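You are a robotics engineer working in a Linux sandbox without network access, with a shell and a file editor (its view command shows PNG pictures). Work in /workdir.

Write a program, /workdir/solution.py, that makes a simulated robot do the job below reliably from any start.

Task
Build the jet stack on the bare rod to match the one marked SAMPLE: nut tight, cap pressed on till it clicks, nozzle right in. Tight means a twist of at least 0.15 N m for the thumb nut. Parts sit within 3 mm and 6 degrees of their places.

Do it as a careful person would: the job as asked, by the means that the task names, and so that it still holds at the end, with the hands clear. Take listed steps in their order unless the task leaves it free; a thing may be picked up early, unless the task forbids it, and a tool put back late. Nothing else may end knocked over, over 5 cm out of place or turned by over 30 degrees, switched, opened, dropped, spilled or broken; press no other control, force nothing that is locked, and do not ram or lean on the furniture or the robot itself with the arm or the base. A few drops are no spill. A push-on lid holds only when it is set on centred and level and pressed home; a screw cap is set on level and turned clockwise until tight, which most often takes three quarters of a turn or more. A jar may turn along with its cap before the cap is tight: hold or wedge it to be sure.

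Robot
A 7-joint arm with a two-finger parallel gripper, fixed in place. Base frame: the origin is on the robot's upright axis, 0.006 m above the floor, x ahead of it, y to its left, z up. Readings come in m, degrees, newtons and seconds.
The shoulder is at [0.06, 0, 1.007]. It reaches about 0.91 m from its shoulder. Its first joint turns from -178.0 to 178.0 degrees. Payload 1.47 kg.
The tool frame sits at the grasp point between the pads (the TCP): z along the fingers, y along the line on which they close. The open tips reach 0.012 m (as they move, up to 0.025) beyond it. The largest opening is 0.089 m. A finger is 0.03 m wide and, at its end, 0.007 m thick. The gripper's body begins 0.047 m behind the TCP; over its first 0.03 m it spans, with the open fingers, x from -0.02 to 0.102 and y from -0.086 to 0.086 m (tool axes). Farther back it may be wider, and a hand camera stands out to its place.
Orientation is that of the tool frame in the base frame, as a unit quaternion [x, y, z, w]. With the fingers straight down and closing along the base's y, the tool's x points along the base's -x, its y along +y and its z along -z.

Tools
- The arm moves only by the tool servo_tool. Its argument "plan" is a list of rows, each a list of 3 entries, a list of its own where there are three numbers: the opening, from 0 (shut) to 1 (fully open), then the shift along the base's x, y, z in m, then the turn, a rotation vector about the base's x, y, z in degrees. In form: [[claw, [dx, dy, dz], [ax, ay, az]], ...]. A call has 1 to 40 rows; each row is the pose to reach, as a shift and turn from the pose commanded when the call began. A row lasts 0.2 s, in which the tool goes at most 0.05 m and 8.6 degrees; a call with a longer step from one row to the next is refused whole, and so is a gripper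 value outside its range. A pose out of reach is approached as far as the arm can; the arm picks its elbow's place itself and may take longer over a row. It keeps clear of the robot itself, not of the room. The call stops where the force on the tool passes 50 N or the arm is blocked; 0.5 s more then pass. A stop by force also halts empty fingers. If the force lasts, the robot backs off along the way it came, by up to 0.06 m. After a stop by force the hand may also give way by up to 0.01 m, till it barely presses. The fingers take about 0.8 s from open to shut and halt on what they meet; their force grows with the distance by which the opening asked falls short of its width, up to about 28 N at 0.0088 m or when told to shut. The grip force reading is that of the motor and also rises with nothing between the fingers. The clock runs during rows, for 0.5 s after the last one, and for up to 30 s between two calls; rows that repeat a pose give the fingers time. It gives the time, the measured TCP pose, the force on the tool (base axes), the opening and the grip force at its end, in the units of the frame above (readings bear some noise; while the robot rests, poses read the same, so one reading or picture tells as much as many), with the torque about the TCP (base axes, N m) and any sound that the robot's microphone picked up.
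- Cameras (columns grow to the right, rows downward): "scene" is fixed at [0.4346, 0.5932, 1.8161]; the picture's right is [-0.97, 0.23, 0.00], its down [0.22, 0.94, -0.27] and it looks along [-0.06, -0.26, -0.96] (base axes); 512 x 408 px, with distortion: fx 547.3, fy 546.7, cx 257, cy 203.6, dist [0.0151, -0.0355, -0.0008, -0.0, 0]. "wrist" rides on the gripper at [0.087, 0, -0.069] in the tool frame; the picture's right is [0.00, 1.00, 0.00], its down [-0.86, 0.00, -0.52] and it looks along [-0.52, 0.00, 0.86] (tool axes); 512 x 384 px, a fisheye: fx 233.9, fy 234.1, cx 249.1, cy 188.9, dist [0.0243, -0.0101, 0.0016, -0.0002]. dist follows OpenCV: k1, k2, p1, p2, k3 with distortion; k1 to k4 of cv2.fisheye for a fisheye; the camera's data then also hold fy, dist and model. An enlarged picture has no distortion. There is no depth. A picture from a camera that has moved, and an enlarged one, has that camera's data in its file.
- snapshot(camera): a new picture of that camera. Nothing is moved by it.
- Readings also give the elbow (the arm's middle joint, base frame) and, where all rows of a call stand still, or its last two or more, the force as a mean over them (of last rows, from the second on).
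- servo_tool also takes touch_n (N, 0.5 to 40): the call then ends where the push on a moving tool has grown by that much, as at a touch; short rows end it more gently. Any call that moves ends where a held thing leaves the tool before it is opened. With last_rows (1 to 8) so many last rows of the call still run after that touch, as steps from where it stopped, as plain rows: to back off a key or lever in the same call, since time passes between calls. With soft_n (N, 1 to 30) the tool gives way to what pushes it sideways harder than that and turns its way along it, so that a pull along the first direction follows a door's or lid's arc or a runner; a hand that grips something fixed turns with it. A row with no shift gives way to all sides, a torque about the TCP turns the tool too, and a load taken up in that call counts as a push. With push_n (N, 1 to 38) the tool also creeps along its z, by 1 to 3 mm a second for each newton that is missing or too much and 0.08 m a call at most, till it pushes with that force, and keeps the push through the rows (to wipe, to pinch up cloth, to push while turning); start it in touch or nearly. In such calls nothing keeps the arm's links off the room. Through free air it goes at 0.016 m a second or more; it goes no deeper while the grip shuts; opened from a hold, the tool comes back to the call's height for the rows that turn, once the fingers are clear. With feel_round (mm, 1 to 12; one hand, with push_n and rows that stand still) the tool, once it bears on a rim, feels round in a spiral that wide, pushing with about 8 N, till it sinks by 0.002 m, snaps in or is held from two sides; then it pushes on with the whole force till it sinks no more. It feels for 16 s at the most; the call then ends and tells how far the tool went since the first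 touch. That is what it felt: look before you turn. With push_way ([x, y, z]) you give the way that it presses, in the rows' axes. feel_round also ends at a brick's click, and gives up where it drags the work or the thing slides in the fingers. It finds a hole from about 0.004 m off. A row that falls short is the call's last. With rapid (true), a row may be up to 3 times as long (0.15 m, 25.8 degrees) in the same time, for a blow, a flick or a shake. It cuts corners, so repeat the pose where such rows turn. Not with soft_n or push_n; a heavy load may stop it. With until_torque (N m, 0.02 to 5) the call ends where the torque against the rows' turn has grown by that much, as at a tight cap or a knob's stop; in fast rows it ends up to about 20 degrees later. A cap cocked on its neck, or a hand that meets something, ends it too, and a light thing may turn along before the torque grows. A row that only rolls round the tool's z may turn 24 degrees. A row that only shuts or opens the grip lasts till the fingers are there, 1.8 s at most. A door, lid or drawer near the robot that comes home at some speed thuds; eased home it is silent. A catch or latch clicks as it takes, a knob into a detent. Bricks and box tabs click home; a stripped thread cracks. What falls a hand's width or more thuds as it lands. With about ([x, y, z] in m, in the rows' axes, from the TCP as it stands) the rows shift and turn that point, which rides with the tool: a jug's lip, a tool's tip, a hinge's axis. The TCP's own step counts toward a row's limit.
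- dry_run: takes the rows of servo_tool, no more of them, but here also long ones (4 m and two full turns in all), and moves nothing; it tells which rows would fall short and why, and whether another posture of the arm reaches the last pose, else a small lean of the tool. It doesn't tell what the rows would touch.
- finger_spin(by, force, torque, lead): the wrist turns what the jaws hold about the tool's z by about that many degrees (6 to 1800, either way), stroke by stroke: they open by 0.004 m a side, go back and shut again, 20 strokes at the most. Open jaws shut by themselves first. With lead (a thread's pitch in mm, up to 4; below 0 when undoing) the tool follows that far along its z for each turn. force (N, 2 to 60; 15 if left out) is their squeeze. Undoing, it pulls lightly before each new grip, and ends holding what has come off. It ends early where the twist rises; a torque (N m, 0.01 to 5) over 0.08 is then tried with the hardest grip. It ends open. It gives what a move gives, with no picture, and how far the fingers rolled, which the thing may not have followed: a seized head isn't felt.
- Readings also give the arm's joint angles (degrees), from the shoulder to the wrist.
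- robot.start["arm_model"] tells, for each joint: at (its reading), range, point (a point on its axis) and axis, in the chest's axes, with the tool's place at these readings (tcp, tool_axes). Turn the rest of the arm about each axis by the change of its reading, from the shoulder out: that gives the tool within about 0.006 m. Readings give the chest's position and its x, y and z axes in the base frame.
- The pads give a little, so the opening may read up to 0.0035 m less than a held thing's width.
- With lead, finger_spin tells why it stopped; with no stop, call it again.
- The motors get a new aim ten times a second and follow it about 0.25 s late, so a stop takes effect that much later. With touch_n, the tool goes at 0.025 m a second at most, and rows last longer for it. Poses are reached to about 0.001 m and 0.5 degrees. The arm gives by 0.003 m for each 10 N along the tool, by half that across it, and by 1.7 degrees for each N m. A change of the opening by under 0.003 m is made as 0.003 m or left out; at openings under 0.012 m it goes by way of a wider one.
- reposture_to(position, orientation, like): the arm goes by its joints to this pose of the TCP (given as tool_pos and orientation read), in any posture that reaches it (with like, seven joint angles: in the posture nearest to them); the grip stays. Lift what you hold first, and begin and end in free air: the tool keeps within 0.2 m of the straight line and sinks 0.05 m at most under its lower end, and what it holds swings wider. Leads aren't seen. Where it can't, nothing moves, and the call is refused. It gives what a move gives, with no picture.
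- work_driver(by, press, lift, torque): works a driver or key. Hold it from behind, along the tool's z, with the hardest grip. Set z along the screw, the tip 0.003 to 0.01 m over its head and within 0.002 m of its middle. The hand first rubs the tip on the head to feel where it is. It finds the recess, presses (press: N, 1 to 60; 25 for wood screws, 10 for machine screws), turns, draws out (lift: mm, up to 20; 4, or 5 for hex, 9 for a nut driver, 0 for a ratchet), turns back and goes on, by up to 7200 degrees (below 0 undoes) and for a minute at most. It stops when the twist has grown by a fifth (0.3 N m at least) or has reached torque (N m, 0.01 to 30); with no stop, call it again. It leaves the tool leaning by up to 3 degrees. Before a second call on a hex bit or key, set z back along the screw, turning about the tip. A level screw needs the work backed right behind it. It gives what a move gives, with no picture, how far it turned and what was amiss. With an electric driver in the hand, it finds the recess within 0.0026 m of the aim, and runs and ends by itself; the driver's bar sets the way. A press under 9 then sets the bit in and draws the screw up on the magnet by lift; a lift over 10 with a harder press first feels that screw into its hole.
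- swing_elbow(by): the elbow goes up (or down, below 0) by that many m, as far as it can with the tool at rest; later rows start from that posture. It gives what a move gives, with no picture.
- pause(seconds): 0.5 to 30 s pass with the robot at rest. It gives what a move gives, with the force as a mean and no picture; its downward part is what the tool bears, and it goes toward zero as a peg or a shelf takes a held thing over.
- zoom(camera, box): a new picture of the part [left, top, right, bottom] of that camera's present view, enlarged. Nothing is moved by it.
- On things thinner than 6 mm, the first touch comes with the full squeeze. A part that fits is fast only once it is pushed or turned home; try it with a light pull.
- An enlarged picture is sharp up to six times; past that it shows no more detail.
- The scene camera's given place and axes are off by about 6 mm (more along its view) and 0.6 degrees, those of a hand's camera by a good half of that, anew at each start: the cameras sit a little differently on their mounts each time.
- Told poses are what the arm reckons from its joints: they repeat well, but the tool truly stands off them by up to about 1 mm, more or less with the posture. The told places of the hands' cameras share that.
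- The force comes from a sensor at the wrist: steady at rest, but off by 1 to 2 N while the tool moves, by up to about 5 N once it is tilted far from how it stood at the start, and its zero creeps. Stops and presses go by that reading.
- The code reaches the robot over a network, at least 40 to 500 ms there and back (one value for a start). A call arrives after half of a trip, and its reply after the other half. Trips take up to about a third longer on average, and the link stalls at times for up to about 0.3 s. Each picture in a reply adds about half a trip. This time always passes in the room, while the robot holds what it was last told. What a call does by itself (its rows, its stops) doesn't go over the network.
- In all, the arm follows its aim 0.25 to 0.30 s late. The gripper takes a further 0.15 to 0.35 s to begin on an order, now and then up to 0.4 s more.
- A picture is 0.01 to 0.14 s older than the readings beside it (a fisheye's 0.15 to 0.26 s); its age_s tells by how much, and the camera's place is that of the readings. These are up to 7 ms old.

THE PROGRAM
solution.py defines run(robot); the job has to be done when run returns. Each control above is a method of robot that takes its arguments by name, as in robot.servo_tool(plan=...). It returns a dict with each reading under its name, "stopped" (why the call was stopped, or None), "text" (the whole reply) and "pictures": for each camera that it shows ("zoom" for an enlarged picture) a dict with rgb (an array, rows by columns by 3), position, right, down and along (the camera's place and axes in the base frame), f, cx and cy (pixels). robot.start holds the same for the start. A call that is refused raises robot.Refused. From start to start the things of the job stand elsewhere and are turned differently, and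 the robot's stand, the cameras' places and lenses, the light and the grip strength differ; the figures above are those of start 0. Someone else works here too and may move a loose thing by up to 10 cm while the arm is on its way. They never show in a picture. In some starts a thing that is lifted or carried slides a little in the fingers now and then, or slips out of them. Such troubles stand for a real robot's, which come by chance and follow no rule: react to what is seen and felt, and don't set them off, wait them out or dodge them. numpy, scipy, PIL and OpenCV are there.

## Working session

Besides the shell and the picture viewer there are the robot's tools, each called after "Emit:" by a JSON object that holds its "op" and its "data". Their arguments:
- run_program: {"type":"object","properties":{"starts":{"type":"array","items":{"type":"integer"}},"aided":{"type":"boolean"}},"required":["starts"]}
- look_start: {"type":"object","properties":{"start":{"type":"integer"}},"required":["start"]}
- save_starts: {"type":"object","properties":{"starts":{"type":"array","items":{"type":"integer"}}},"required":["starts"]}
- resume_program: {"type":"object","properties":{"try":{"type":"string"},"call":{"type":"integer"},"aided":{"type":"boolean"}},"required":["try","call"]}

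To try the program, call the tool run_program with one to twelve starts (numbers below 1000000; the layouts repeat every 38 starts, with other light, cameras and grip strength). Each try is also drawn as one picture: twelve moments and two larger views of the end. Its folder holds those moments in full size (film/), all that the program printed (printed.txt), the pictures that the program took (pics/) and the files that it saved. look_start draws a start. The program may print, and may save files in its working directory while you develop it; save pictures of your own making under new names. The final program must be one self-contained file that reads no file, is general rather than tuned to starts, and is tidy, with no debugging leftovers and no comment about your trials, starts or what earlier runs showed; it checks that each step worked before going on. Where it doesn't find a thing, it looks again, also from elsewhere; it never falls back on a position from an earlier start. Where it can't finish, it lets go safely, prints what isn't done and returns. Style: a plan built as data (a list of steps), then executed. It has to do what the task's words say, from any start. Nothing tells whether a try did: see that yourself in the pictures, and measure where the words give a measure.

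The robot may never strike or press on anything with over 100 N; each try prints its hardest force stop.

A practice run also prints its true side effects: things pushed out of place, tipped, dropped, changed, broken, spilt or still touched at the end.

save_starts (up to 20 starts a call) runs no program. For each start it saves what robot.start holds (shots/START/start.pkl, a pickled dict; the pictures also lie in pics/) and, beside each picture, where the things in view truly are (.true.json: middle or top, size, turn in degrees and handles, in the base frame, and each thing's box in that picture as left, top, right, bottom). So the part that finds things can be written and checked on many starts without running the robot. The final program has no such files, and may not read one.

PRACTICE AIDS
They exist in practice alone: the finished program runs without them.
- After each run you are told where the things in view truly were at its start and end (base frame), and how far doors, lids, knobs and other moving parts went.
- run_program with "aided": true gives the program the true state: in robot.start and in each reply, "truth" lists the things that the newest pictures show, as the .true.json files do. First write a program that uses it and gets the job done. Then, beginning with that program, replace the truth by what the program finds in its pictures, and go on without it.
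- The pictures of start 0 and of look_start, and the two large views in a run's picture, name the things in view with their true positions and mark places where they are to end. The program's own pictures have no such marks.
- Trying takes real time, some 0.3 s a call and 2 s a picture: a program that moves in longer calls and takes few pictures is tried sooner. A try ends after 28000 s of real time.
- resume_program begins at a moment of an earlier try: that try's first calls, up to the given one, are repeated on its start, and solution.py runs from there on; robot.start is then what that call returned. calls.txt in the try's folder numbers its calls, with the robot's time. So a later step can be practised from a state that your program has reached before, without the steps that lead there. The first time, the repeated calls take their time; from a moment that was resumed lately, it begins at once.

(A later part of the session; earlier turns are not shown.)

```bash
cd /workdir && cat src/40_model.py src/50_arm.py
```

```text
# ---------------------------------------------------------------- the robot and the room

FULL_OPENING = 0.0888


def hand_axes(yaw, tilt):
    """Fingers down and the camera looking toward yaw; tilt leans the hand over to its camera."""
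    return turn(Z, yaw) @ turn(Y, 180 - tilt)


def finger_reach(width):
    """How far the tips stand beyond the TCP; they draw back as the jaws open."""
    return np.interp(width / MM, (0, 15, 23, 36, 49, 63, 76, 89), (24.5, 25.2, 25.1, 24.3, 22.9, 20.3, 16.8, 12)) * MM


def loft(sections, gap):
    """Points on the skin round rectangles (z, x from, x to, y from, y to)."""
    points = []
    for a, b in zip(np.array(sections, float), np.array(sections[1:], float)):
        for level, (z, x0, x1, y0, y1) in enumerate(np.linspace(a, b, int(np.abs(b - a).max() / gap) + 2)):
            x, y = np.meshgrid(np.linspace(x0, x1, int((x1 - x0) / gap) + 2),
                               np.linspace(y0, y1, int((y1 - y0) / gap) + 2))
            skin = np.ones(x.shape, bool)
            skin[1:-1, 1:-1] = not points
            if level or not points:
                points.append(np.c_[x[skin], y[skin], np.full(skin.sum(), z)])
    return np.vstack(points) * MM


HAND_BODY = np.vstack([
    loft([(-47, -20, 20, -50, 50), (-60, -22, 22, -56, 56), (-150, -37, 37, -54, 54), (-180, -37, 37, -52, 52)], 12),
    loft([(-83, -55, -30, -16, 16), (-120, -55, -30, -16, 16)], 9),
    loft([(-62, 96, 100, -13, 13), (-75, 75, 107, -13, 13), (-85, 68, 112, -13, 13),
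          (-98, 52, 91, -13, 13), (-128, 30, 45, -7, 7)], 8)])


@lru_cache(64)
def hand_points(width):
    """The hand's skin in the tool frame."""
    tip, pad = finger_reach(width) / MM, width / 2 / MM
    knuckle = 57 + 0.7 * pad
    finger = loft([(tip, -13, 13, pad, pad + 7), (tip - 2, -15, 15, pad, pad + 7), (tip - 36, -15, 15, pad, pad + 11),
                   (tip - 43, -13, 13, pad, pad + 18), (tip - 70, -8, 8, pad + 10, knuckle),
                   (tip - 85, -8, 8, pad + 10, knuckle)], 8)
    return np.vstack([finger, finger * (1, -1, 1), HAND_BODY])


def behind_hand(tool, width, eye, points):
    """Which points the fingers or the palm hide from the hand camera."""
    tip, pad = finger_reach(width) / MM, width / 2 / MM
    finger = [((-16, pad + 1, -50), (16, pad + 12, tip + 1)), ((-14, pad + 1, -70), (14, 90, tip - 40))]
    boxes = finger + [((a[0], -b[1], a[2]), (b[0], -a[1], b[2])) for a, b in finger] + [((-22, -58, -150), (22, 58, -45))]
    eye = tool.inv(eye)
    rays = tool.inv(points) - eye + 1e-12
    hidden = np.zeros(rays.shape[:-1], bool)
    for low, high in np.array(boxes) * MM:
        a, b = (low - eye) / rays, (high - eye) / rays
        hidden |= np.maximum(np.minimum(a, b).max(-1), 0) < np.minimum(np.maximum(a, b).min(-1), 1)
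    return hidden


def behind_posts(posts, eye, points, margin):
    """Which points upright posts (x, y, top, radius) hide from eye."""
    rays, hidden = eye - points, np.zeros(points.shape[:-1], bool)
    run, rise = flat(rays), np.maximum(rays[..., 2], 1e-6)
    for post in posts:
        under = np.minimum((post[2] + margin - points[..., 2]) / rise, 1)
        nearest = np.clip(((post[:3] - points) * run).sum(-1) / ((run * run).sum(-1) + 1e-12), 0, np.maximum(under, 0))
        hidden |= (under > 0) & (apart(points + rays * nearest[..., None], post[:3]) < post[3] + margin)
    return hidden


class Chain:
    """The arm's kinematics, for many postures at once."""

    def __init__(self, start):
        model, chest = start["arm_model"], Pose(start["chest position"], np.transpose(start["chest axes"]))
        self.at, self.range = np.array(model["at"]), np.array(model["range"])
        self.points, self.axes = chest(model["point"]), unit(model["axis"]) @ chest.R.T
        self.tool = chest @ Pose(model["tcp"], np.transpose(model["tool_axes"]))
        self.shoulder = self.points[0]

    def forward(self, joints):
        """The tool's places and axes, and the places and axes of the joints."""
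        joints = np.atleast_2d(joints)
        R, p = np.tile(np.eye(3), (len(joints), 1, 1)), np.zeros((len(joints), 3))
        places, axes = [], []
        for point, axis, by in zip(self.points, self.axes, np.radians(joints - self.at).T):
            places.append(R @ point + p)
            axes.append(R @ axis)
            R = R @ Rotation.from_rotvec(np.outer(by, axis)).as_matrix()
            p = places[-1] - R @ point
        return R @ self.tool.p + p, R @ self.tool.R, np.stack(places, 1), np.stack(axes, 1)

    def poses(self, joints):
        return [Pose(p, R) for p, R in zip(*self.forward(joints)[:2])]

    def solve(self, poses, like=None):
        """Elbow-up joints for each pose (from like on, if given), and how awkward they are:
        about 0 for an easy posture, infinite where there is none."""
        goal_p, goal_R = np.array([pose.p for pose in poses]), np.array([pose.R for pose in poses])
        joints = self.first_guess(goal_p, goal_R) if like is None else np.zeros((len(poses), 7)) + like
        joints[:, 0] += joints[:, 2] * np.cos(np.radians(joints[:, 1]))
        joints[:, 2] = 0
        free = [0, 1, 3, 4, 5, 6]
        for _ in range(30):
            p, R, places, axes = self.forward(joints)
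            miss = np.c_[goal_p - p, 0.3 * Rotation.from_matrix(goal_R @ R.transpose(0, 2, 1)).as_rotvec()]
            slopes = np.dstack([np.cross(axes, p[:, None] - places), 0.3 * axes])[:, free]
            if np.abs(miss).max() < 1e-4:
                break
            step = np.degrees(np.linalg.solve(slopes @ slopes.transpose(0, 2, 1) + 1e-4 * np.eye(6),
                                              slopes @ miss[..., None]))[..., 0]
            joints[:, free] += step / np.maximum(np.abs(step).max(1, keepdims=True) / 25, 1)
        if like is None:
            joints = (joints + 180) % 360 - 180
        spare = np.minimum(joints - self.range[:, 0], self.range[:, 1] - joints).min(1)
        agility = np.linalg.svd(slopes, compute_uv=False)[:, -1]
        folded = joints[:, 3] - 140
        strain = np.clip(1 - spare / 25, 0, 1) + np.clip(1 - agility / 0.09, 0, 1) * 2 + np.clip(folded / 15, 0, 2)
        possible = (np.abs(miss).max(1) < 3e-4) & (spare > 5) & (agility > 0.015) & (folded < 25)
        return joints, np.where(possible & (joints[:, 3] > 28), strain, np.inf)

    def first_guess(self, places, axes):
        wrist = places - 0.25 * axes[:, :, 2] - self.shoulder
        out = np.hypot(wrist[:, 0], wrist[:, 1]) - 0.06
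        bend = np.degrees(np.arccos(np.minimum(np.hypot(out, wrist[:, 2]) / 0.65, 0.97)))
        joints = np.zeros((len(places), 7))
        joints[:, 0] = heading(wrist.T)
        joints[:, 1] = 80 - heading((out, wrist[:, 2])) - 1.1 * bend
        joints[:, 3] = 23 + 2 * bend
        joint_axes = self.forward(joints)[3]
        forearm, hinge = joint_axes[:, 4], joint_axes[:, 5]
        along, aside, under = ((axes[:, :, 2] * v).sum(1) for v in (forearm, hinge, np.cross(hinge, forearm)))
        side = np.where(under < -np.abs(aside), -1, 1)
        joints[:, 4] = heading((under * side, aside * side))
        joints[:, 5] = heading((along, np.hypot(under, aside) * side))
        roll = self.forward(joints)[1].transpose(0, 2, 1) @ axes
        joints[:, 6] = heading((roll[:, 0, 0], roll[:, 1, 0]))
        return joints


class Room:
    """What stands on the bench, as upright posts (x, y, top, radius), with the wall behind."""

    def __init__(self, chain, stand, sample, front, wall):
        self.chain, self.stand, self.sample = chain, stand, sample
        self.front, self.wall = front, wall
        self.loose, self.built = {}, []

    @property
    def level(self):
        return self.stand.p[2]

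    @property
    def back(self):
        return self.stand.R[:, 1]

    def add(self, part, pose):
        """Puts a loose part on the map. The wall, which is reckoned on the near side, must lie behind it."""
        self.loose[part] = pose
        self.wall += np.clip(0.5 * MM - self.gap_to_wall(pose(hull(part))), 0, 6 * MM)

    def posts(self, without=()):
        posts = [self.stand_posts(self.sample, PARTS, sign=True)]
        if STAND not in without:
            posts.append(self.stand_posts(self.stand, self.built))
        for part, pose in self.loose.items():
            if part not in without:
                rise = np.sqrt(1.0001 - pose.axis[2] ** 2) * part.radius
                spots = pose(np.outer((0.15, 0.5, 0.85) if part is NOZZLE else (0, 1), Z * part.height))
                posts.append([(*(spot + Z * rise), part.radius) for spot in spots])
        return np.vstack(posts)

    @staticmethod
    def stand_posts(stand, parts, sign=False):
        posts = [(0, 0, ROD_TOP / MM, 3), (0, 0, 36, 22), (0, 0, 30, 33), (41, 0, 29, 13), (0, 0, 6, 54)]
        posts += [(x, y, 9, 22) for x in (-36, 36) for y in (-32, 32)]
        posts += [(0, 0, (p.seat + p.height) / MM, p.radius / MM) for p in parts if p is not NOZZLE]
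        posts += [(x, 0, 26, 10) for x in (56, 68) if NOZZLE in parts]
        posts += [(x, -25, 41, 6) for x in range(-152, -54, 6) if sign]
        posts = np.array(posts) * MM
        return np.c_[stand(posts[:, :3]), posts[:, 3]]

    @staticmethod
    def gap_to_posts(points, posts, within=0.04):
        """The least distance between points and posts, up to within."""
        points = points[points[:, 2] < posts[:, 2].max() + within]
        if len(points):
            outside = np.maximum(points.min(0) - posts[:, :3], (posts[:, :3] - points.max(0)) * (1, 1, 0))
            posts = posts[(outside - np.outer(posts[:, 3], (1, 1, 0))).max(1) < within]
        for x, y, top, radius in posts:
            low = points[points[:, 2] < top + within]
            if len(low):
                aside, above = np.hypot(low[:, 0] - x, low[:, 1] - y) - radius, low[:, 2] - top
                within = min(within, np.hypot(np.maximum(aside, 0), np.maximum(above, 0)).min())
        return within

    def gap_to_wall(self, points):
        return self.wall - ((points - self.stand.p) @ self.back).max()

    def hand_gap(self, points, posts):
        return min(self.gap_to_wall(points), self.gap_to_posts(points, posts))

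    def travel_gap(self, points, posts):
        """Also counts the layer over the bench where a part may stand that is not on the map."""
        return min(self.hand_gap(points, posts), points[:, 2].min() - self.level - TALLEST)

    def arm_gaps(self, joints, posts):
        """For each posture, the room round the wrist and the forearm."""
        p, R, places, axes = self.chain.forward(joints)
        spine = [p - R[:, :, 2] * back for back in (0.2, 0.25)]
        spine += [places[:, 5] + axes[:, 5] * aside for aside in (-0.06, 0, 0.06)]
        spine += [places[:, 5] - axes[:, 4] * back for back in (0.08, 0.16, 0.24)]
        return np.array([min(self.gap_to_wall(s), self.gap_to_posts(s, posts, 0.1), s[:, 2].min() - self.level) - 0.055
                         for s in np.stack(spine, 1)])


# ---------------------------------------------------------------- moving

@dataclass
class Way:
    """Tool poses to be passed in straight lines, one choice among many."""
    cost: float
    poses: list
    hold: object = None
    gap: float = np.inf
    postures: np.ndarray = None


def cheapest(choices):
    return sorted((choice for choice in choices if np.isfinite(choice.cost)), key=lambda choice: choice.cost)


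class Arm:
    """Moves the tool and keeps track of its pose, which the readings give only roughly."""

    def __init__(self, robot):
        self.robot, self.reading = robot, robot.start
        self.chain = Chain(robot.start)
        self.pose = self.read_pose()
        self.opening = robot.start["width"]
        self.rested, self.heard = True, []

    @property
    def joints(self):
        return np.array(self.reading["joint angles"])

    @property
    def width(self):
        return self.reading["width"]

    @property
    def force(self):
        return np.array(self.reading["wrist_force"])

    def read_pose(self):
        return Pose(self.reading["tool_pos"], Rotation.from_quat(self.reading["orientation"]).as_matrix())

    def call(self, control, **arguments):
        self.rested = control == "pause"
        try:
            self.reading = getattr(self.robot, control)(**arguments)
        except self.robot.Refused as refusal:
            raise Trouble(f"{control} was refused: {refusal}") from None
        self.heard += [sound for sound in ("snap", "click") if sound in str(self.reading.get("heard"))]
        return self.reading["stopped"]

    def rest(self):
        if not self.rested:
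            self.call("pause", seconds=0.5)

    def rows(self, poses):
        claw = float(np.clip(self.opening / FULL_OPENING, 0, 1))
        return [[claw, (pose.p - self.pose.p).tolist(), rotvec(pose.R @ self.pose.R.T).tolist()] for pose in poses]

    def line(self, target, speed, start=None):
        """Poses, one a row, on the straight way to target."""
        start = start or self.pose
        twist = start.twist_to(target)
        count = int(max(np.linalg.norm(twist[:3]) / (0.2 * speed), np.linalg.norm(twist[3:]) / 0.14)) + 1
        return [start.nudged(twist * (row + 1) / count) for row in range(count)]

    def follow(self, poses, **options):
        """Runs through poses. Tells whether a touch ended the move early."""
        while poses:
            turned = [np.linalg.norm(rotvec(pose.R @ self.pose.R.T)) > 160 for pose in poses[:40]]
            count = turned.index(True) if any(turned) else len(turned)
            start, goal = self.pose, poses[count - 1]
            stopped = self.call("servo_tool", plan=self.rows(poses[:count]), **options)
            poses, self.pose = poses[count:], self.read_pose()
            if stopped and "as much as was asked" in stopped:
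                way = unit(goal.p - start.p)
                self.pose = Pose(start.p + way * (way @ (self.pose.p - start.p)), goal.R)
                return True
            if stopped:
                raise (Slipped if "left the tool" in stopped else Trouble)(stopped)
            if np.linalg.norm(self.pose.p - goal.p) > 6 * MM or np.linalg.norm(rotvec(self.pose.R @ goal.R.T)) > 3:
                raise Trouble("the arm fell short")
            self.pose = goal
        return False

    def glide(self, target, speed=0.1, **options):
        return self.follow(self.line(target, speed), **options)

    def feed(self, target, out, slow, touch=3.0):
        """Lines up with target and goes to it against the direction out, the last stretch slowly.
        Tells whether a touch ended that early."""
        distance = (self.pose.p - target.p) @ out
        self.glide(target + out * distance, 0.05)
        near = target + out * min(slow, distance)
        return self.follow(self.line(near, 0.025) + self.line(target, 0.006, near), touch_n=touch)

    def work(self, control, **arguments):
        """Runs a control that leaves the tool at a pose of its own finding. Tells why it stopped, if it did."""
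        stopped = self.call(control, **arguments)
        self.pose = self.read_pose()
        return stopped

    def set_opening(self, opening):
        self.opening = min(opening, FULL_OPENING)
        self.call("servo_tool", plan=self.rows([self.pose]))

    def reposture(self, joints):
        """Goes by the joints, which brings back an elbow that has wandered off. Tells whether it could."""
        pose = self.chain.poses(joints)[0]
        try:
            stopped = self.call("reposture_to", position=pose.p.tolist(), like=joints.tolist(),
                                orientation=Rotation.from_matrix(pose.R).as_quat().tolist())
        except Trouble:
            return False
        self.pose = self.read_pose()
        if stopped:
            raise Trouble(stopped)
        return True

    def ranked(self, ways):
        """The ways that the arm can follow, with its postures filled in, the best first."""
        joints, postures, strains = None, [], []
        for poses in zip(*(way.poses for way in ways)):
            joints, strain = self.chain.solve(poses, joints)
            postures.append(joints)
            strains.append(strain)
        for way, joints, strain in zip(ways, zip(*postures), zip(*strains)):
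            way.postures = np.array(joints)
            way.cost += max(strain) + np.linalg.norm(joints[0] - self.joints) / 1000
        return cheapest(ways)

    def sweep(self, a, b, step=0.04):
        """Postures on the way from joints a to joints b, the hand moving by step at most."""
        p, R = self.chain.forward(np.linspace(a, b, 13))[:2]
        turns = Rotation.from_matrix(R[1:] @ R[:-1].transpose(0, 2, 1)).magnitude()
        count = 12 * max(np.linalg.norm(np.diff(p, axis=0), axis=1).max() / step, turns.max() / 0.13)
        return np.linspace(a, b, int(max(count, np.abs(b - a).max() / 10)) + 2)[1:]

    def route(self, room, goal, skin):
        """The postures through which the arm gets to the joints goal without touching anything."""
        posts = room.posts()
        nodes = [self.joints, goal]
        ends = self.chain.poses(nodes)
        for joints, end in zip(nodes[:2], ends):
            inward = unit(flat(self.chain.shoulder - end.p))
            detours = [end + (Z * max(room.level + height - end.p[2], 0.02) + shift) for height in (0.14, 0.29)
                       for shift in (0 * X, -0.06 * room.back, -0.14 * room.back, 0.1 * inward, 0.2 * inward)]
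            found, strain = self.chain.solve(detours, joints)
            nodes += list(found[np.isfinite(strain)])
            hubs = [Pose(room.stand((x, -0.06, 0.29)), hand_axes(heading(room.back) + 180, 0)) for x in (-0.2, 0, 0.2)]
            found, strain = self.chain.solve(hubs)
            nodes += [np.r_[hub[:6], joints[6]] for hub in found[np.isfinite(strain)]]
        end_gaps = [room.travel_gap(end(skin), posts) for end in ends]

        def is_clear(a, b):
            postures = self.sweep(a, b, 0.015)
            for pose in self.chain.poses(postures):
                need = min(0.02, *(gap - 0.4 * abs(gap) + 0.15 * np.linalg.norm(pose.p - end.p)
                                   for gap, end in zip(end_gaps, ends)))
                if room.travel_gap(pose(skin), posts) < need:
                    return False
            return room.arm_gaps(postures, posts).min() > 0.005

        nodes = np.array(nodes)
        places = self.chain.forward(nodes)[0]
        costs = (0.1 + np.linalg.norm(places[:, None] - places, axis=2)
                 + np.linalg.norm(nodes[:, None] - nodes, axis=2) / 400)
        cleared = set()
        while True:
            previous = dijkstra(costs, indices=1, return_predecessors=True)[1]
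            if previous[0] < 0:
                return None
            path = [0]
            while path[-1] != 1:
                path.append(previous[path[-1]])
            for a, b in zip(path, path[1:]):
                if (a, b) not in cleared and not is_clear(nodes[a], nodes[b]):
                    costs[a, b] = costs[b, a] = 0
                    break
                cleared.add((a, b))
            else:
                return nodes[path]

    def travel(self, room, way, load=np.empty((0, 3))):
        """Goes round everything to where way begins, feeling its way where it is tight. Tells whether it could."""
        target, skin = way.poses[0], np.vstack([hand_points(max(self.width, self.opening)), load])
        path = self.route(room, way.postures[0], skin)
        if path is None:
            return False
        if abs(self.joints[2]) > 30 and self.reposture(path[1]):
            path[0] = path[1]
        poses = [self.pose]
        for pose in self.chain.poses(np.vstack([self.sweep(a, b) for a, b in zip(path, path[1:])]))[:-1] + [target]:
            poses += self.line(pose, 0.24, poses[-1])
        posts = room.posts()
        tight = [room.hand_gap(pose(skin), posts) < 0.01 for pose in poses + [target]]
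        for careful, rows in groupby(enumerate(poses[1:] + [target]), lambda row: any(tight[row[0]:row[0] + 2])):
            if self.follow([pose for _, pose in rows], **({"touch_n": 8} if careful else {})):
                self.pose = self.read_pose()
                raise Trouble("the hand met something on its way")
        return True
```

```bash
cd /workdir && cat src/60_look.py src/65_grasp.py
```

```text
# ---------------------------------------------------------------- looking

class Eyes:
    """Takes pictures with the hand camera."""

    def __init__(self, arm):
        self.arm = arm
        self.lens = View(arm.reading["pictures"]["wrist"])
        self.mount, self.count = arm.pose.inv @ self.lens.told, 1
        self.correction = Pose()

    def take(self, name, control, **arguments):
        self.arm.rest()
        reply = getattr(self.arm.robot, control)(camera="wrist", **arguments)
        view, width = View(reply["pictures"][name], self.correction), self.arm.width
        self.count += 1
        self.mount = self.mount.nudged(self.mount.twist_to(self.arm.read_pose().inv @ view.told) / self.count)
        view.tool = view.told @ self.mount.inv
        note("   track", self.arm.pose.twist_to(view.tool) * (1e3, 1e3, 1e3, 57.3, 57.3, 57.3))
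        self.arm.pose = view.tool
        view.screens.append(lambda points: behind_hand(view.tool, width, view.pose.p, points))
        return view

    def wide(self):
        return self.take("wrist", "snapshot")

    def close(self, point, radius):
        """An enlarged picture of all that lies within radius of point."""
        camera = self.arm.pose @ self.mount @ self.correction
        disc = swing(Z, point - camera.p)[:, :2].T * radius
        pixels = self.lens.project(point + np.vstack([disc, -disc]), camera)
        half = int(np.clip(np.linalg.norm(pixels - pixels.mean(0), axis=1).max(), 42, self.lens.size.min() / 2))
        centre = np.clip(pixels.mean(0), half, self.lens.size - half).astype(int)
        return self.take("zoom", "zoom", box=np.r_[centre - half, centre + half].tolist())

    def viewpoint(self, point, yaw, tilt, elevation, distance):
        """The tool pose from which the camera looks toward yaw and down on point."""
        axes = hand_axes(yaw, tilt)
        return Pose(point - turn(Z, yaw) @ turn(Y, elevation) @ X * distance - axes @ self.mount.p, axes)


class Scout:
    """Finds out where everything is."""
    USUAL_BENCH_HEIGHT = 0.75

    def __init__(self, robot):
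        self.arm = Arm(robot)
        self.eyes = Eyes(self.arm)
        self.room, self.mapped = None, False
        self.handled = set()    # the parts that may no longer rest as they were laid out
        self.hint = None        # where the last of them was left

    def look_at(self, point, yaw, tilt, elevation, distance, yaw_cost=1.0):
        """Brings the camera to about that viewpoint."""
        room, skin = self.room, hand_points(self.arm.opening)
        ways = [Way(abs(aside) / 60 * yaw_cost + lower / 20,
                    [self.eyes.viewpoint(point, yaw + aside, tilt + lower / 2, elevation - lower, distance)])
                for aside in range(-180, 180, 15) for lower in (0, 15, 30) if elevation - lower > 10]
        posts = room.posts()
        for way in self.arm.ranked(ways):
            if (room.hand_gap(way.poses[0](skin), posts) > 0.025 and room.arm_gaps(way.postures, posts).min() > 0.02
                    and self.arm.travel(room, way)):
                return
        raise Trouble("the camera cannot get there")

    def find_stands(self):
        """Maps the stands and the wall from high up, turning the hand if they are not in view."""
        for by in (0, 30, -60, 90, -120):
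            try:
                if by:
                    self.arm.glide(Pose(self.arm.pose.p, turn(Z, by) @ self.arm.pose.R))
                view = self.eyes.wide()
                stand, sample = spot_stands(view, self.USUAL_BENCH_HEIGHT)
                rises = np.arange(-50, 51, 5) * MM
                stand = fit_stand(self.eyes.close(stand + Z * 0.08, 0.14), STAND, Pose(stand), 0.04,
                                  range(0, 360, 5), rises)
                sample = view.lift(view.project(sample), stand.p)
                sample = fit_stand(self.eyes.close(sample + Z * 0.08, 0.14), assembly(PARTS), Pose(sample, stand.R),
                                   0.05, (0,), (0,))
                stand = upright(stand)
                sample = upright(Pose(view.lift(view.project(sample.p), stand.p), sample.R))
                self.room = Room(self.arm.chain, stand, sample, *bench_edges([view], stand))
                return
            except Trouble as trouble:
                print(f"Looking again: {trouble}")
        raise Trouble("the stands were not found")

    def measure_stands(self):
        """Sights the bare stand from several sides, which also tells how the camera sits on its mount."""
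        room, sightings = self.room, []
        centre = room.stand(Z * 0.085)
        for aside, tilt, elevation in ((-80, 30, 25), (-70, 0, 70), (-30, 15, 40), (30, 0, 55), (70, 0, 70), (80, 30, 25)):
            try:
                self.look_at(centre, heading(room.back) + aside, tilt, elevation, 0.27)
                view = self.eyes.close(centre, 0.115)
                sightings.append((view, fit_stand(view, STAND, room.stand, 0.025, (0,), np.arange(-20, 21, 2) * MM)))
            except Trouble as trouble:
                print(f"One sighting is left out: {trouble}")
        if len(sightings) < 4:
            raise Trouble("the stand was not seen from enough sides")
        stand, correction, unexplained = calibrate(sightings, STAND)
        note("calib", stand.p * 1e3, heading(stand.R[:, 0]), correction.p * 1e3, rotvec(correction.R), unexplained)
        if unexplained > 1.5:
            raise Trouble("the sightings of the stand disagree")
        self.eyes.correction = correction
        room.stand, room.sample = stand, stand @ room.stand.inv @ room.sample
        note("room", (room.stand.inv @ room.sample).p * 1e3, rotvec((room.stand.inv @ room.sample).R), room.front, room.wall)

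    def look(self, point, radius, without=()):
        """An enlarged picture that knows what the things on the map hide."""
        view, posts = self.eyes.close(point, radius), self.room.posts(without)
        view.screens.append(lambda points: behind_posts(posts, view.pose.p, points, 0))
        return view

    def scan(self, spot, reach):
        """Puts the parts round spot on the map."""
        room = self.room
        for place in blobs(self.eyes.wide(), room, spot, reach):
            if room.gap_to_posts(place[None], room.posts()) < 4 * MM:
                continue
            view = self.look(place + Z * 0.012, 0.055)
            choices = [(part, lean) for part in PARTS if part not in room.built for lean in part.leans]
            likely = [(part, lean) for part, lean in choices if lean == part.leans[0] or part in self.handled]
            match, pose, part = identify(view, place, likely)
            if match < 0.55 and self.handled:
                match, pose, part = identify(view, place, [choice for choice in choices if choice not in likely])
            note("scan", room.stand.inv(place) * 1e3, part and part.name, match, pose and angle(pose.axis, Z))
            if match > 0.55:
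                room.add(part, pose + Z * (room.level - lowest(part, pose)))

    def survey(self, wanted):
        """Looks over the bench, from more and more places, till the wanted parts are on the map."""
        room = self.room
        spots = [(x, -0.02, 0) for x in (0, 0.3, -0.3)]
        spots += [(x, y, 0) for y in (0.11, -0.13) for x in (-0.09, 0.09, -0.26, 0.27, -0.44, 0.45)]
        for spot in [self.hint] * (self.hint is not None) + list(room.stand(spots)):
            if all(part in room.loose for part in wanted):
                return
            try:
                self.look_at(spot, heading(room.back), 0, 72, 0.39, yaw_cost=0.3)
                self.scan(spot, 0.27)
            except Trouble as trouble:
                print(f"One view of the bench is left out: {trouble}")

    def find_on_stand(self, part):
        """A part's pose if it is on the rod or in the port."""
        seat = self.room.stand @ seat_of(part)
        for aside in (20, 60) if part is NOZZLE else (40, -40):
            self.look_at(middle(part, seat), heading(self.room.back) + aside, 15, 45, 0.24)
            view = self.look(middle(part, seat) + seat.axis * 0.01, part.size + 0.03, without=(STAND,))
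            match, pose = fit_seated(view, part, seat, np.arange(0, 31, 6) * MM)
            note("on stand", part.name, match, seat.inv(pose.p) * 1e3, angle(pose.axis, seat.axis))
            if match > 0.5:
                return pose
        return None

    def locate(self, part):
        """Makes sure that a part is on the map, and all the others too if the map is out of date."""
        room = self.room
        if not self.mapped:
            room.loose.clear()
        if part in self.handled and part not in room.loose and apart(self.hint, room.stand.p) < 0.1:
            pose = self.find_on_stand(part)
            if pose:
                room.loose[part] = pose
        self.survey([other for other in PARTS if other is part or not (self.mapped or other in room.built)])
        self.mapped = True
        if part not in room.loose:
            raise Trouble(f"the {part.name} is not to be seen")


# ---------------------------------------------------------------- choosing a grasp

PAD = 15 * MM       # half the width of a finger
SQUEEZE = 9 * MM    # how much less than a part's width the jaws are told to open
PLAY = 8 * MM       # how much more than its width they open to take it or let it go


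@dataclass
class Hold:
    """A part between the fingers, with its pose in the tool frame."""
    part: Part
    pose: Pose
    width: float
    cost: float = 0.0

    def tilt_for(self, lean):
        """The hand's tilt at which the part leans by so much, away from the camera."""
        return (heading(self.pose.axis[::-2]) - lean) % 360 - 180


def pinches(part, lean, tilt):
    """The holds that a hand with that tilt can get on a part that rests with that lean."""
    pose, axes = resting(part, 0 * Z, turn(Y, lean)), hand_axes(0, tilt)
    for upper, (start, end, radius) in enumerate(part.bands[:1 if lean else 2]):
        band = pose(np.outer(np.linspace(start, end, 24), Z))
        aim, tip = band[band[:, 2] > band[:, 2].max() - 16 * MM].mean(0), finger_reach(2 * radius - 2 * MM)
        for aside in np.linspace(-11, 11, 9) * MM:
            corner = aim[2] - aside * axes[2, 0] - PAD * abs(axes[2, 0])
            deepest = (corner - upper * start - 1.2 * MM) / -axes[2, 2]
            for depth in {min(deepest, 8 * MM), min(deepest, 3 * MM)}:
                tool = Pose(aim - axes @ (aside, 0, tip - depth), axes)
                x, _, z = tool.inv(band).T
                covered = ((np.abs(x) < PAD - MM) & (z < tip)).mean() * (end - start)
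                if covered > 3 * MM:
                    yield Hold(part, tool.inv @ pose, 2 * radius, 8 * MM / covered + 0.4 * (aside / PAD) ** 2
                               - depth / 0.03 + abs(tilt) / 60 + 0.5 * (tilt < 0) + 2 * upper)


def seat_poses(hold):
    """The tool poses, in the stand's frame, that have a held part on its seat."""
    spins = [180 * (hold.pose.axis[0] > 0)] if hold.part is NOZZLE else range(0, 360, 10)
    return [seat_of(hold.part) @ Pose(R=turn(Z, spin)) @ hold.pose.inv for spin in spins]


def suits(room, hold, leeway=0.0):
    """Whether a part that is held so can be brought all the way to its seat, in sight of the camera."""
    if not -12 < hold.tilt_for(-90 if hold.part is NOZZLE else 0) < 48:
        return False
    tool, posts = seat_poses(hold)[0] + seat_of(hold.part).axis * leeway, room.stand_posts(Pose(), room.built)
    return (min(room.gap_to_posts(tool(HAND_BODY), posts), tool(HAND_BODY)[:, 2].min()) > 7 * MM - leeway
            and room.gap_to_posts(tool(hand_points(hold.width)), posts) > 0.2 * MM)


def landing(hold):
    """The best way to put a held part down, as (cost, the hand's tilt, the height to let go at).
    A part that cannot be stood up in one go is tipped until it rights itself, or laid on its side."""
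    part, skin, ways = hold.part, hand_points(hold.width), [(np.inf, 0, 0)]
    rights_itself = 0.85 * heading((part.height / 2, part.radius))
    leans = [(lean, abs(lean) / 15) for lean in range(-60, 61, 5) if abs(lean) <= rights_itself and 0 in part.leans]
    leans += [(side * lean, (lean - part.leans[0]) / 15) for lean in part.leans for side in (-1, 1)]
    leans += [(lean + 180, cost) for lean, cost in leans if part.kind == "tube"]
    for lean, cost in leans:
        tilt = hold.tilt_for(lean)
        if -80 < tilt < 46:
            tool = Pose(R=hand_axes(0, tilt))
            hand = min(tool(skin)[:, 2].min() - 0.5 * MM, tool(HAND_BODY)[:, 2].min() - 6 * MM)
            drop = max(lowest(part, tool @ hold.pose) - hand, 0)
            if drop < 6 * MM:
                ways.append((cost + drop / (3 * MM) + (tilt / 70) ** 2, tilt, drop))
    return min(ways)


def useful_holds(room, part, lean):
    """Holds that suit the part's seat, and dearer ones that only serve to put it down in a better way."""
    for tilt in (0, 8, 16, 23, 29, 33, 36, 39, 42, -8, -16, -25, -35, -45, -52, -59, -66):
        holds = list(pinches(part, lean, tilt))
        for hold in holds:
            hold.cost += 0 if suits(room, hold) else 10 + landing(hold)[0]
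        for rank, hold in enumerate(cheapest(holds)):
            hold.cost += 3 * bool(rank)
            yield hold


def roomy(arm, room, ways, skin, without=()):
    """Those of ways that leave room for the hand and that the arm can follow, the best first."""
    def crowding(gap):
        return 12 * MM / gap - 0.3 + 16 * (gap < 5 * MM) if gap > 2 * MM else np.inf

    posts = room.posts(without)
    for way in ways:
        for pose in way.poses[::-1]:
            if way.gap > 2 * MM:
                way.gap = min(way.gap, room.hand_gap(pose(skin), posts), pose(HAND_BODY)[:, 2].min() - room.level)
    ways = arm.ranked([way for way in ways if way.gap > 2 * MM])
    for way in ways:
        way.cost += crowding(min(way.gap, room.arm_gaps(way.postures, posts).min()))
    return cheapest(ways)


def plan_grasps(arm, room, part):
    """Ways from above a part down to a grasp, the best first."""
    pose, ways = room.loose[part], []
    lean, on_rod = angle(pose.axis, Z), apart(pose.p, room.stand.p) < part.radius
    if abs(lean - 90) > 70:
        choices = [(hold, range(0, 360, 5)) for hold in useful_holds(room, part, 180 * (lean > 90))]
    else:
        pose = Pose(pose.p, turn(Z, heading(pose.axis)) @ turn(Y, lean))
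        choices = [(hold, [90 - 90 * side]) for side in (1, -1) for hold in useful_holds(room, part, side * lean)]
    lift = Z * (room.level + ROD_TOP + 0.016 - lowest(part, pose) if on_rod else TALLEST + 0.016)
    for hold, spins in sorted(choices, key=lambda choice: choice[0].cost):
        if (ways and ways[0].cost < hold.cost) or (on_rod and not suits(room, hold)):
            break
        skin = hand_points(hold.width + PLAY)
        tools = [pose @ Pose(R=turn(Z, spin)) @ hold.pose.inv for spin in spins]
        new = [Way(hold.cost, [tool + lift, tool], hold) for tool in tools if tool(skin)[:, 2].min() > room.level]
        ways = cheapest(ways + roomy(arm, room, new, skin, (part, STAND) if on_rod else (part,)))
    return ways


def confinement(room, spot, posts):
    """How hard it is for the hand to get at a part at spot."""
    y, gaps = room.stand.inv(spot)[1], apart(posts[:, :3], spot) - posts[:, 3]
    rooms = np.r_[(room.wall - y) / 3, (y - room.front) / 2, gaps.min(), gaps[posts[:, 2] > room.level + 0.1].min() / 4]
    return (0.03 / np.maximum(rooms, 2 * MM)).sum() + ((apart(spot, room.chain.shoulder) - 0.52) / 0.15) ** 2


def plan_landings(arm, room, hold):
    """Ways to put a held part down at an open spot, the best first."""
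    cost, tilt, drop = landing(hold)
    if not np.isfinite(cost):
        return []
    posts, ways = room.posts(), []
    spots = ground(room.stand, (-0.4, 0.45), (room.front + 0.07, room.wall - 0.1), 0.03).reshape(-1, 3)
    for spot in sorted(spots, key=lambda spot: confinement(room, spot, posts))[:25]:
        for yaw in range(0, 360, 20):
            pose = resting(hold.part, spot + Z * drop, hand_axes(yaw, tilt) @ hold.pose.R)
            tool = pose @ hold.pose.inv
            handy = room.stand.R[:, 0] if hold.part is NOZZLE else flat(spot - room.chain.shoulder)
            askew = angle(pose.axis, handy) * (abs(pose.axis[2]) < 0.2)
            ways.append(Way(confinement(room, spot, posts) + askew / 60, [tool + Z * (TALLEST + 0.016), tool]))
    return roomy(arm, room, ways, np.vstack([hand_points(hold.width + PLAY), hold.pose(hull(hold.part))]))


def plan_nudges(arm, room, part):
    """Ways to slide a part out of a corner with the back of a finger, the best first."""
    pose, posts, skin, ways = room.loose[part], room.posts(without=(part,)), hand_points(0), []
    centre, outline = flat(middle(part, pose)) + Z * room.level, pose(hull(part))
    for yaw in heading(room.back) + np.arange(0, 360, 15):
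        ahead, across = turn(Z, yaw).T[:2]
        slide = ahead * 0.06
        if min(room.hand_gap(outline + slide * share, posts) for share in (0.3, 0.6, 1)) <= 0:
            continue
        cost = confinement(room, centre + slide, posts)
        for side, tilt, roll, aside in product((-90, 90), (-50, -35, -15, 0, 15, 30), (-15, 0, 15, 30), (-9, 0, 9)):
            axes = turn(across, roll) @ hand_axes(yaw + side, tilt)
            tool = Pose(centre + across * aside * MM - axes[:, 2] * finger_reach(0), axes)
            tool += Z * (room.level + 2 * MM - tool(skin)[:, 2].min())
            low = tool(skin)[tool(skin)[:, 2] < outline[:, 2].max() + 4 * MM]
            tool += ahead * ((outline @ ahead).min() - (low @ ahead).max() - 3 * MM)
            up, end = Z * (TALLEST + 0.016), tool + slide
            ways.append(Way(cost + (abs(tilt) + abs(roll)) / 30 + abs(aside) / 9,
                            [tool + up, tool, end, end + (up - slide / 10)]))
    return roomy(arm, room, ways, skin, (part,))
```

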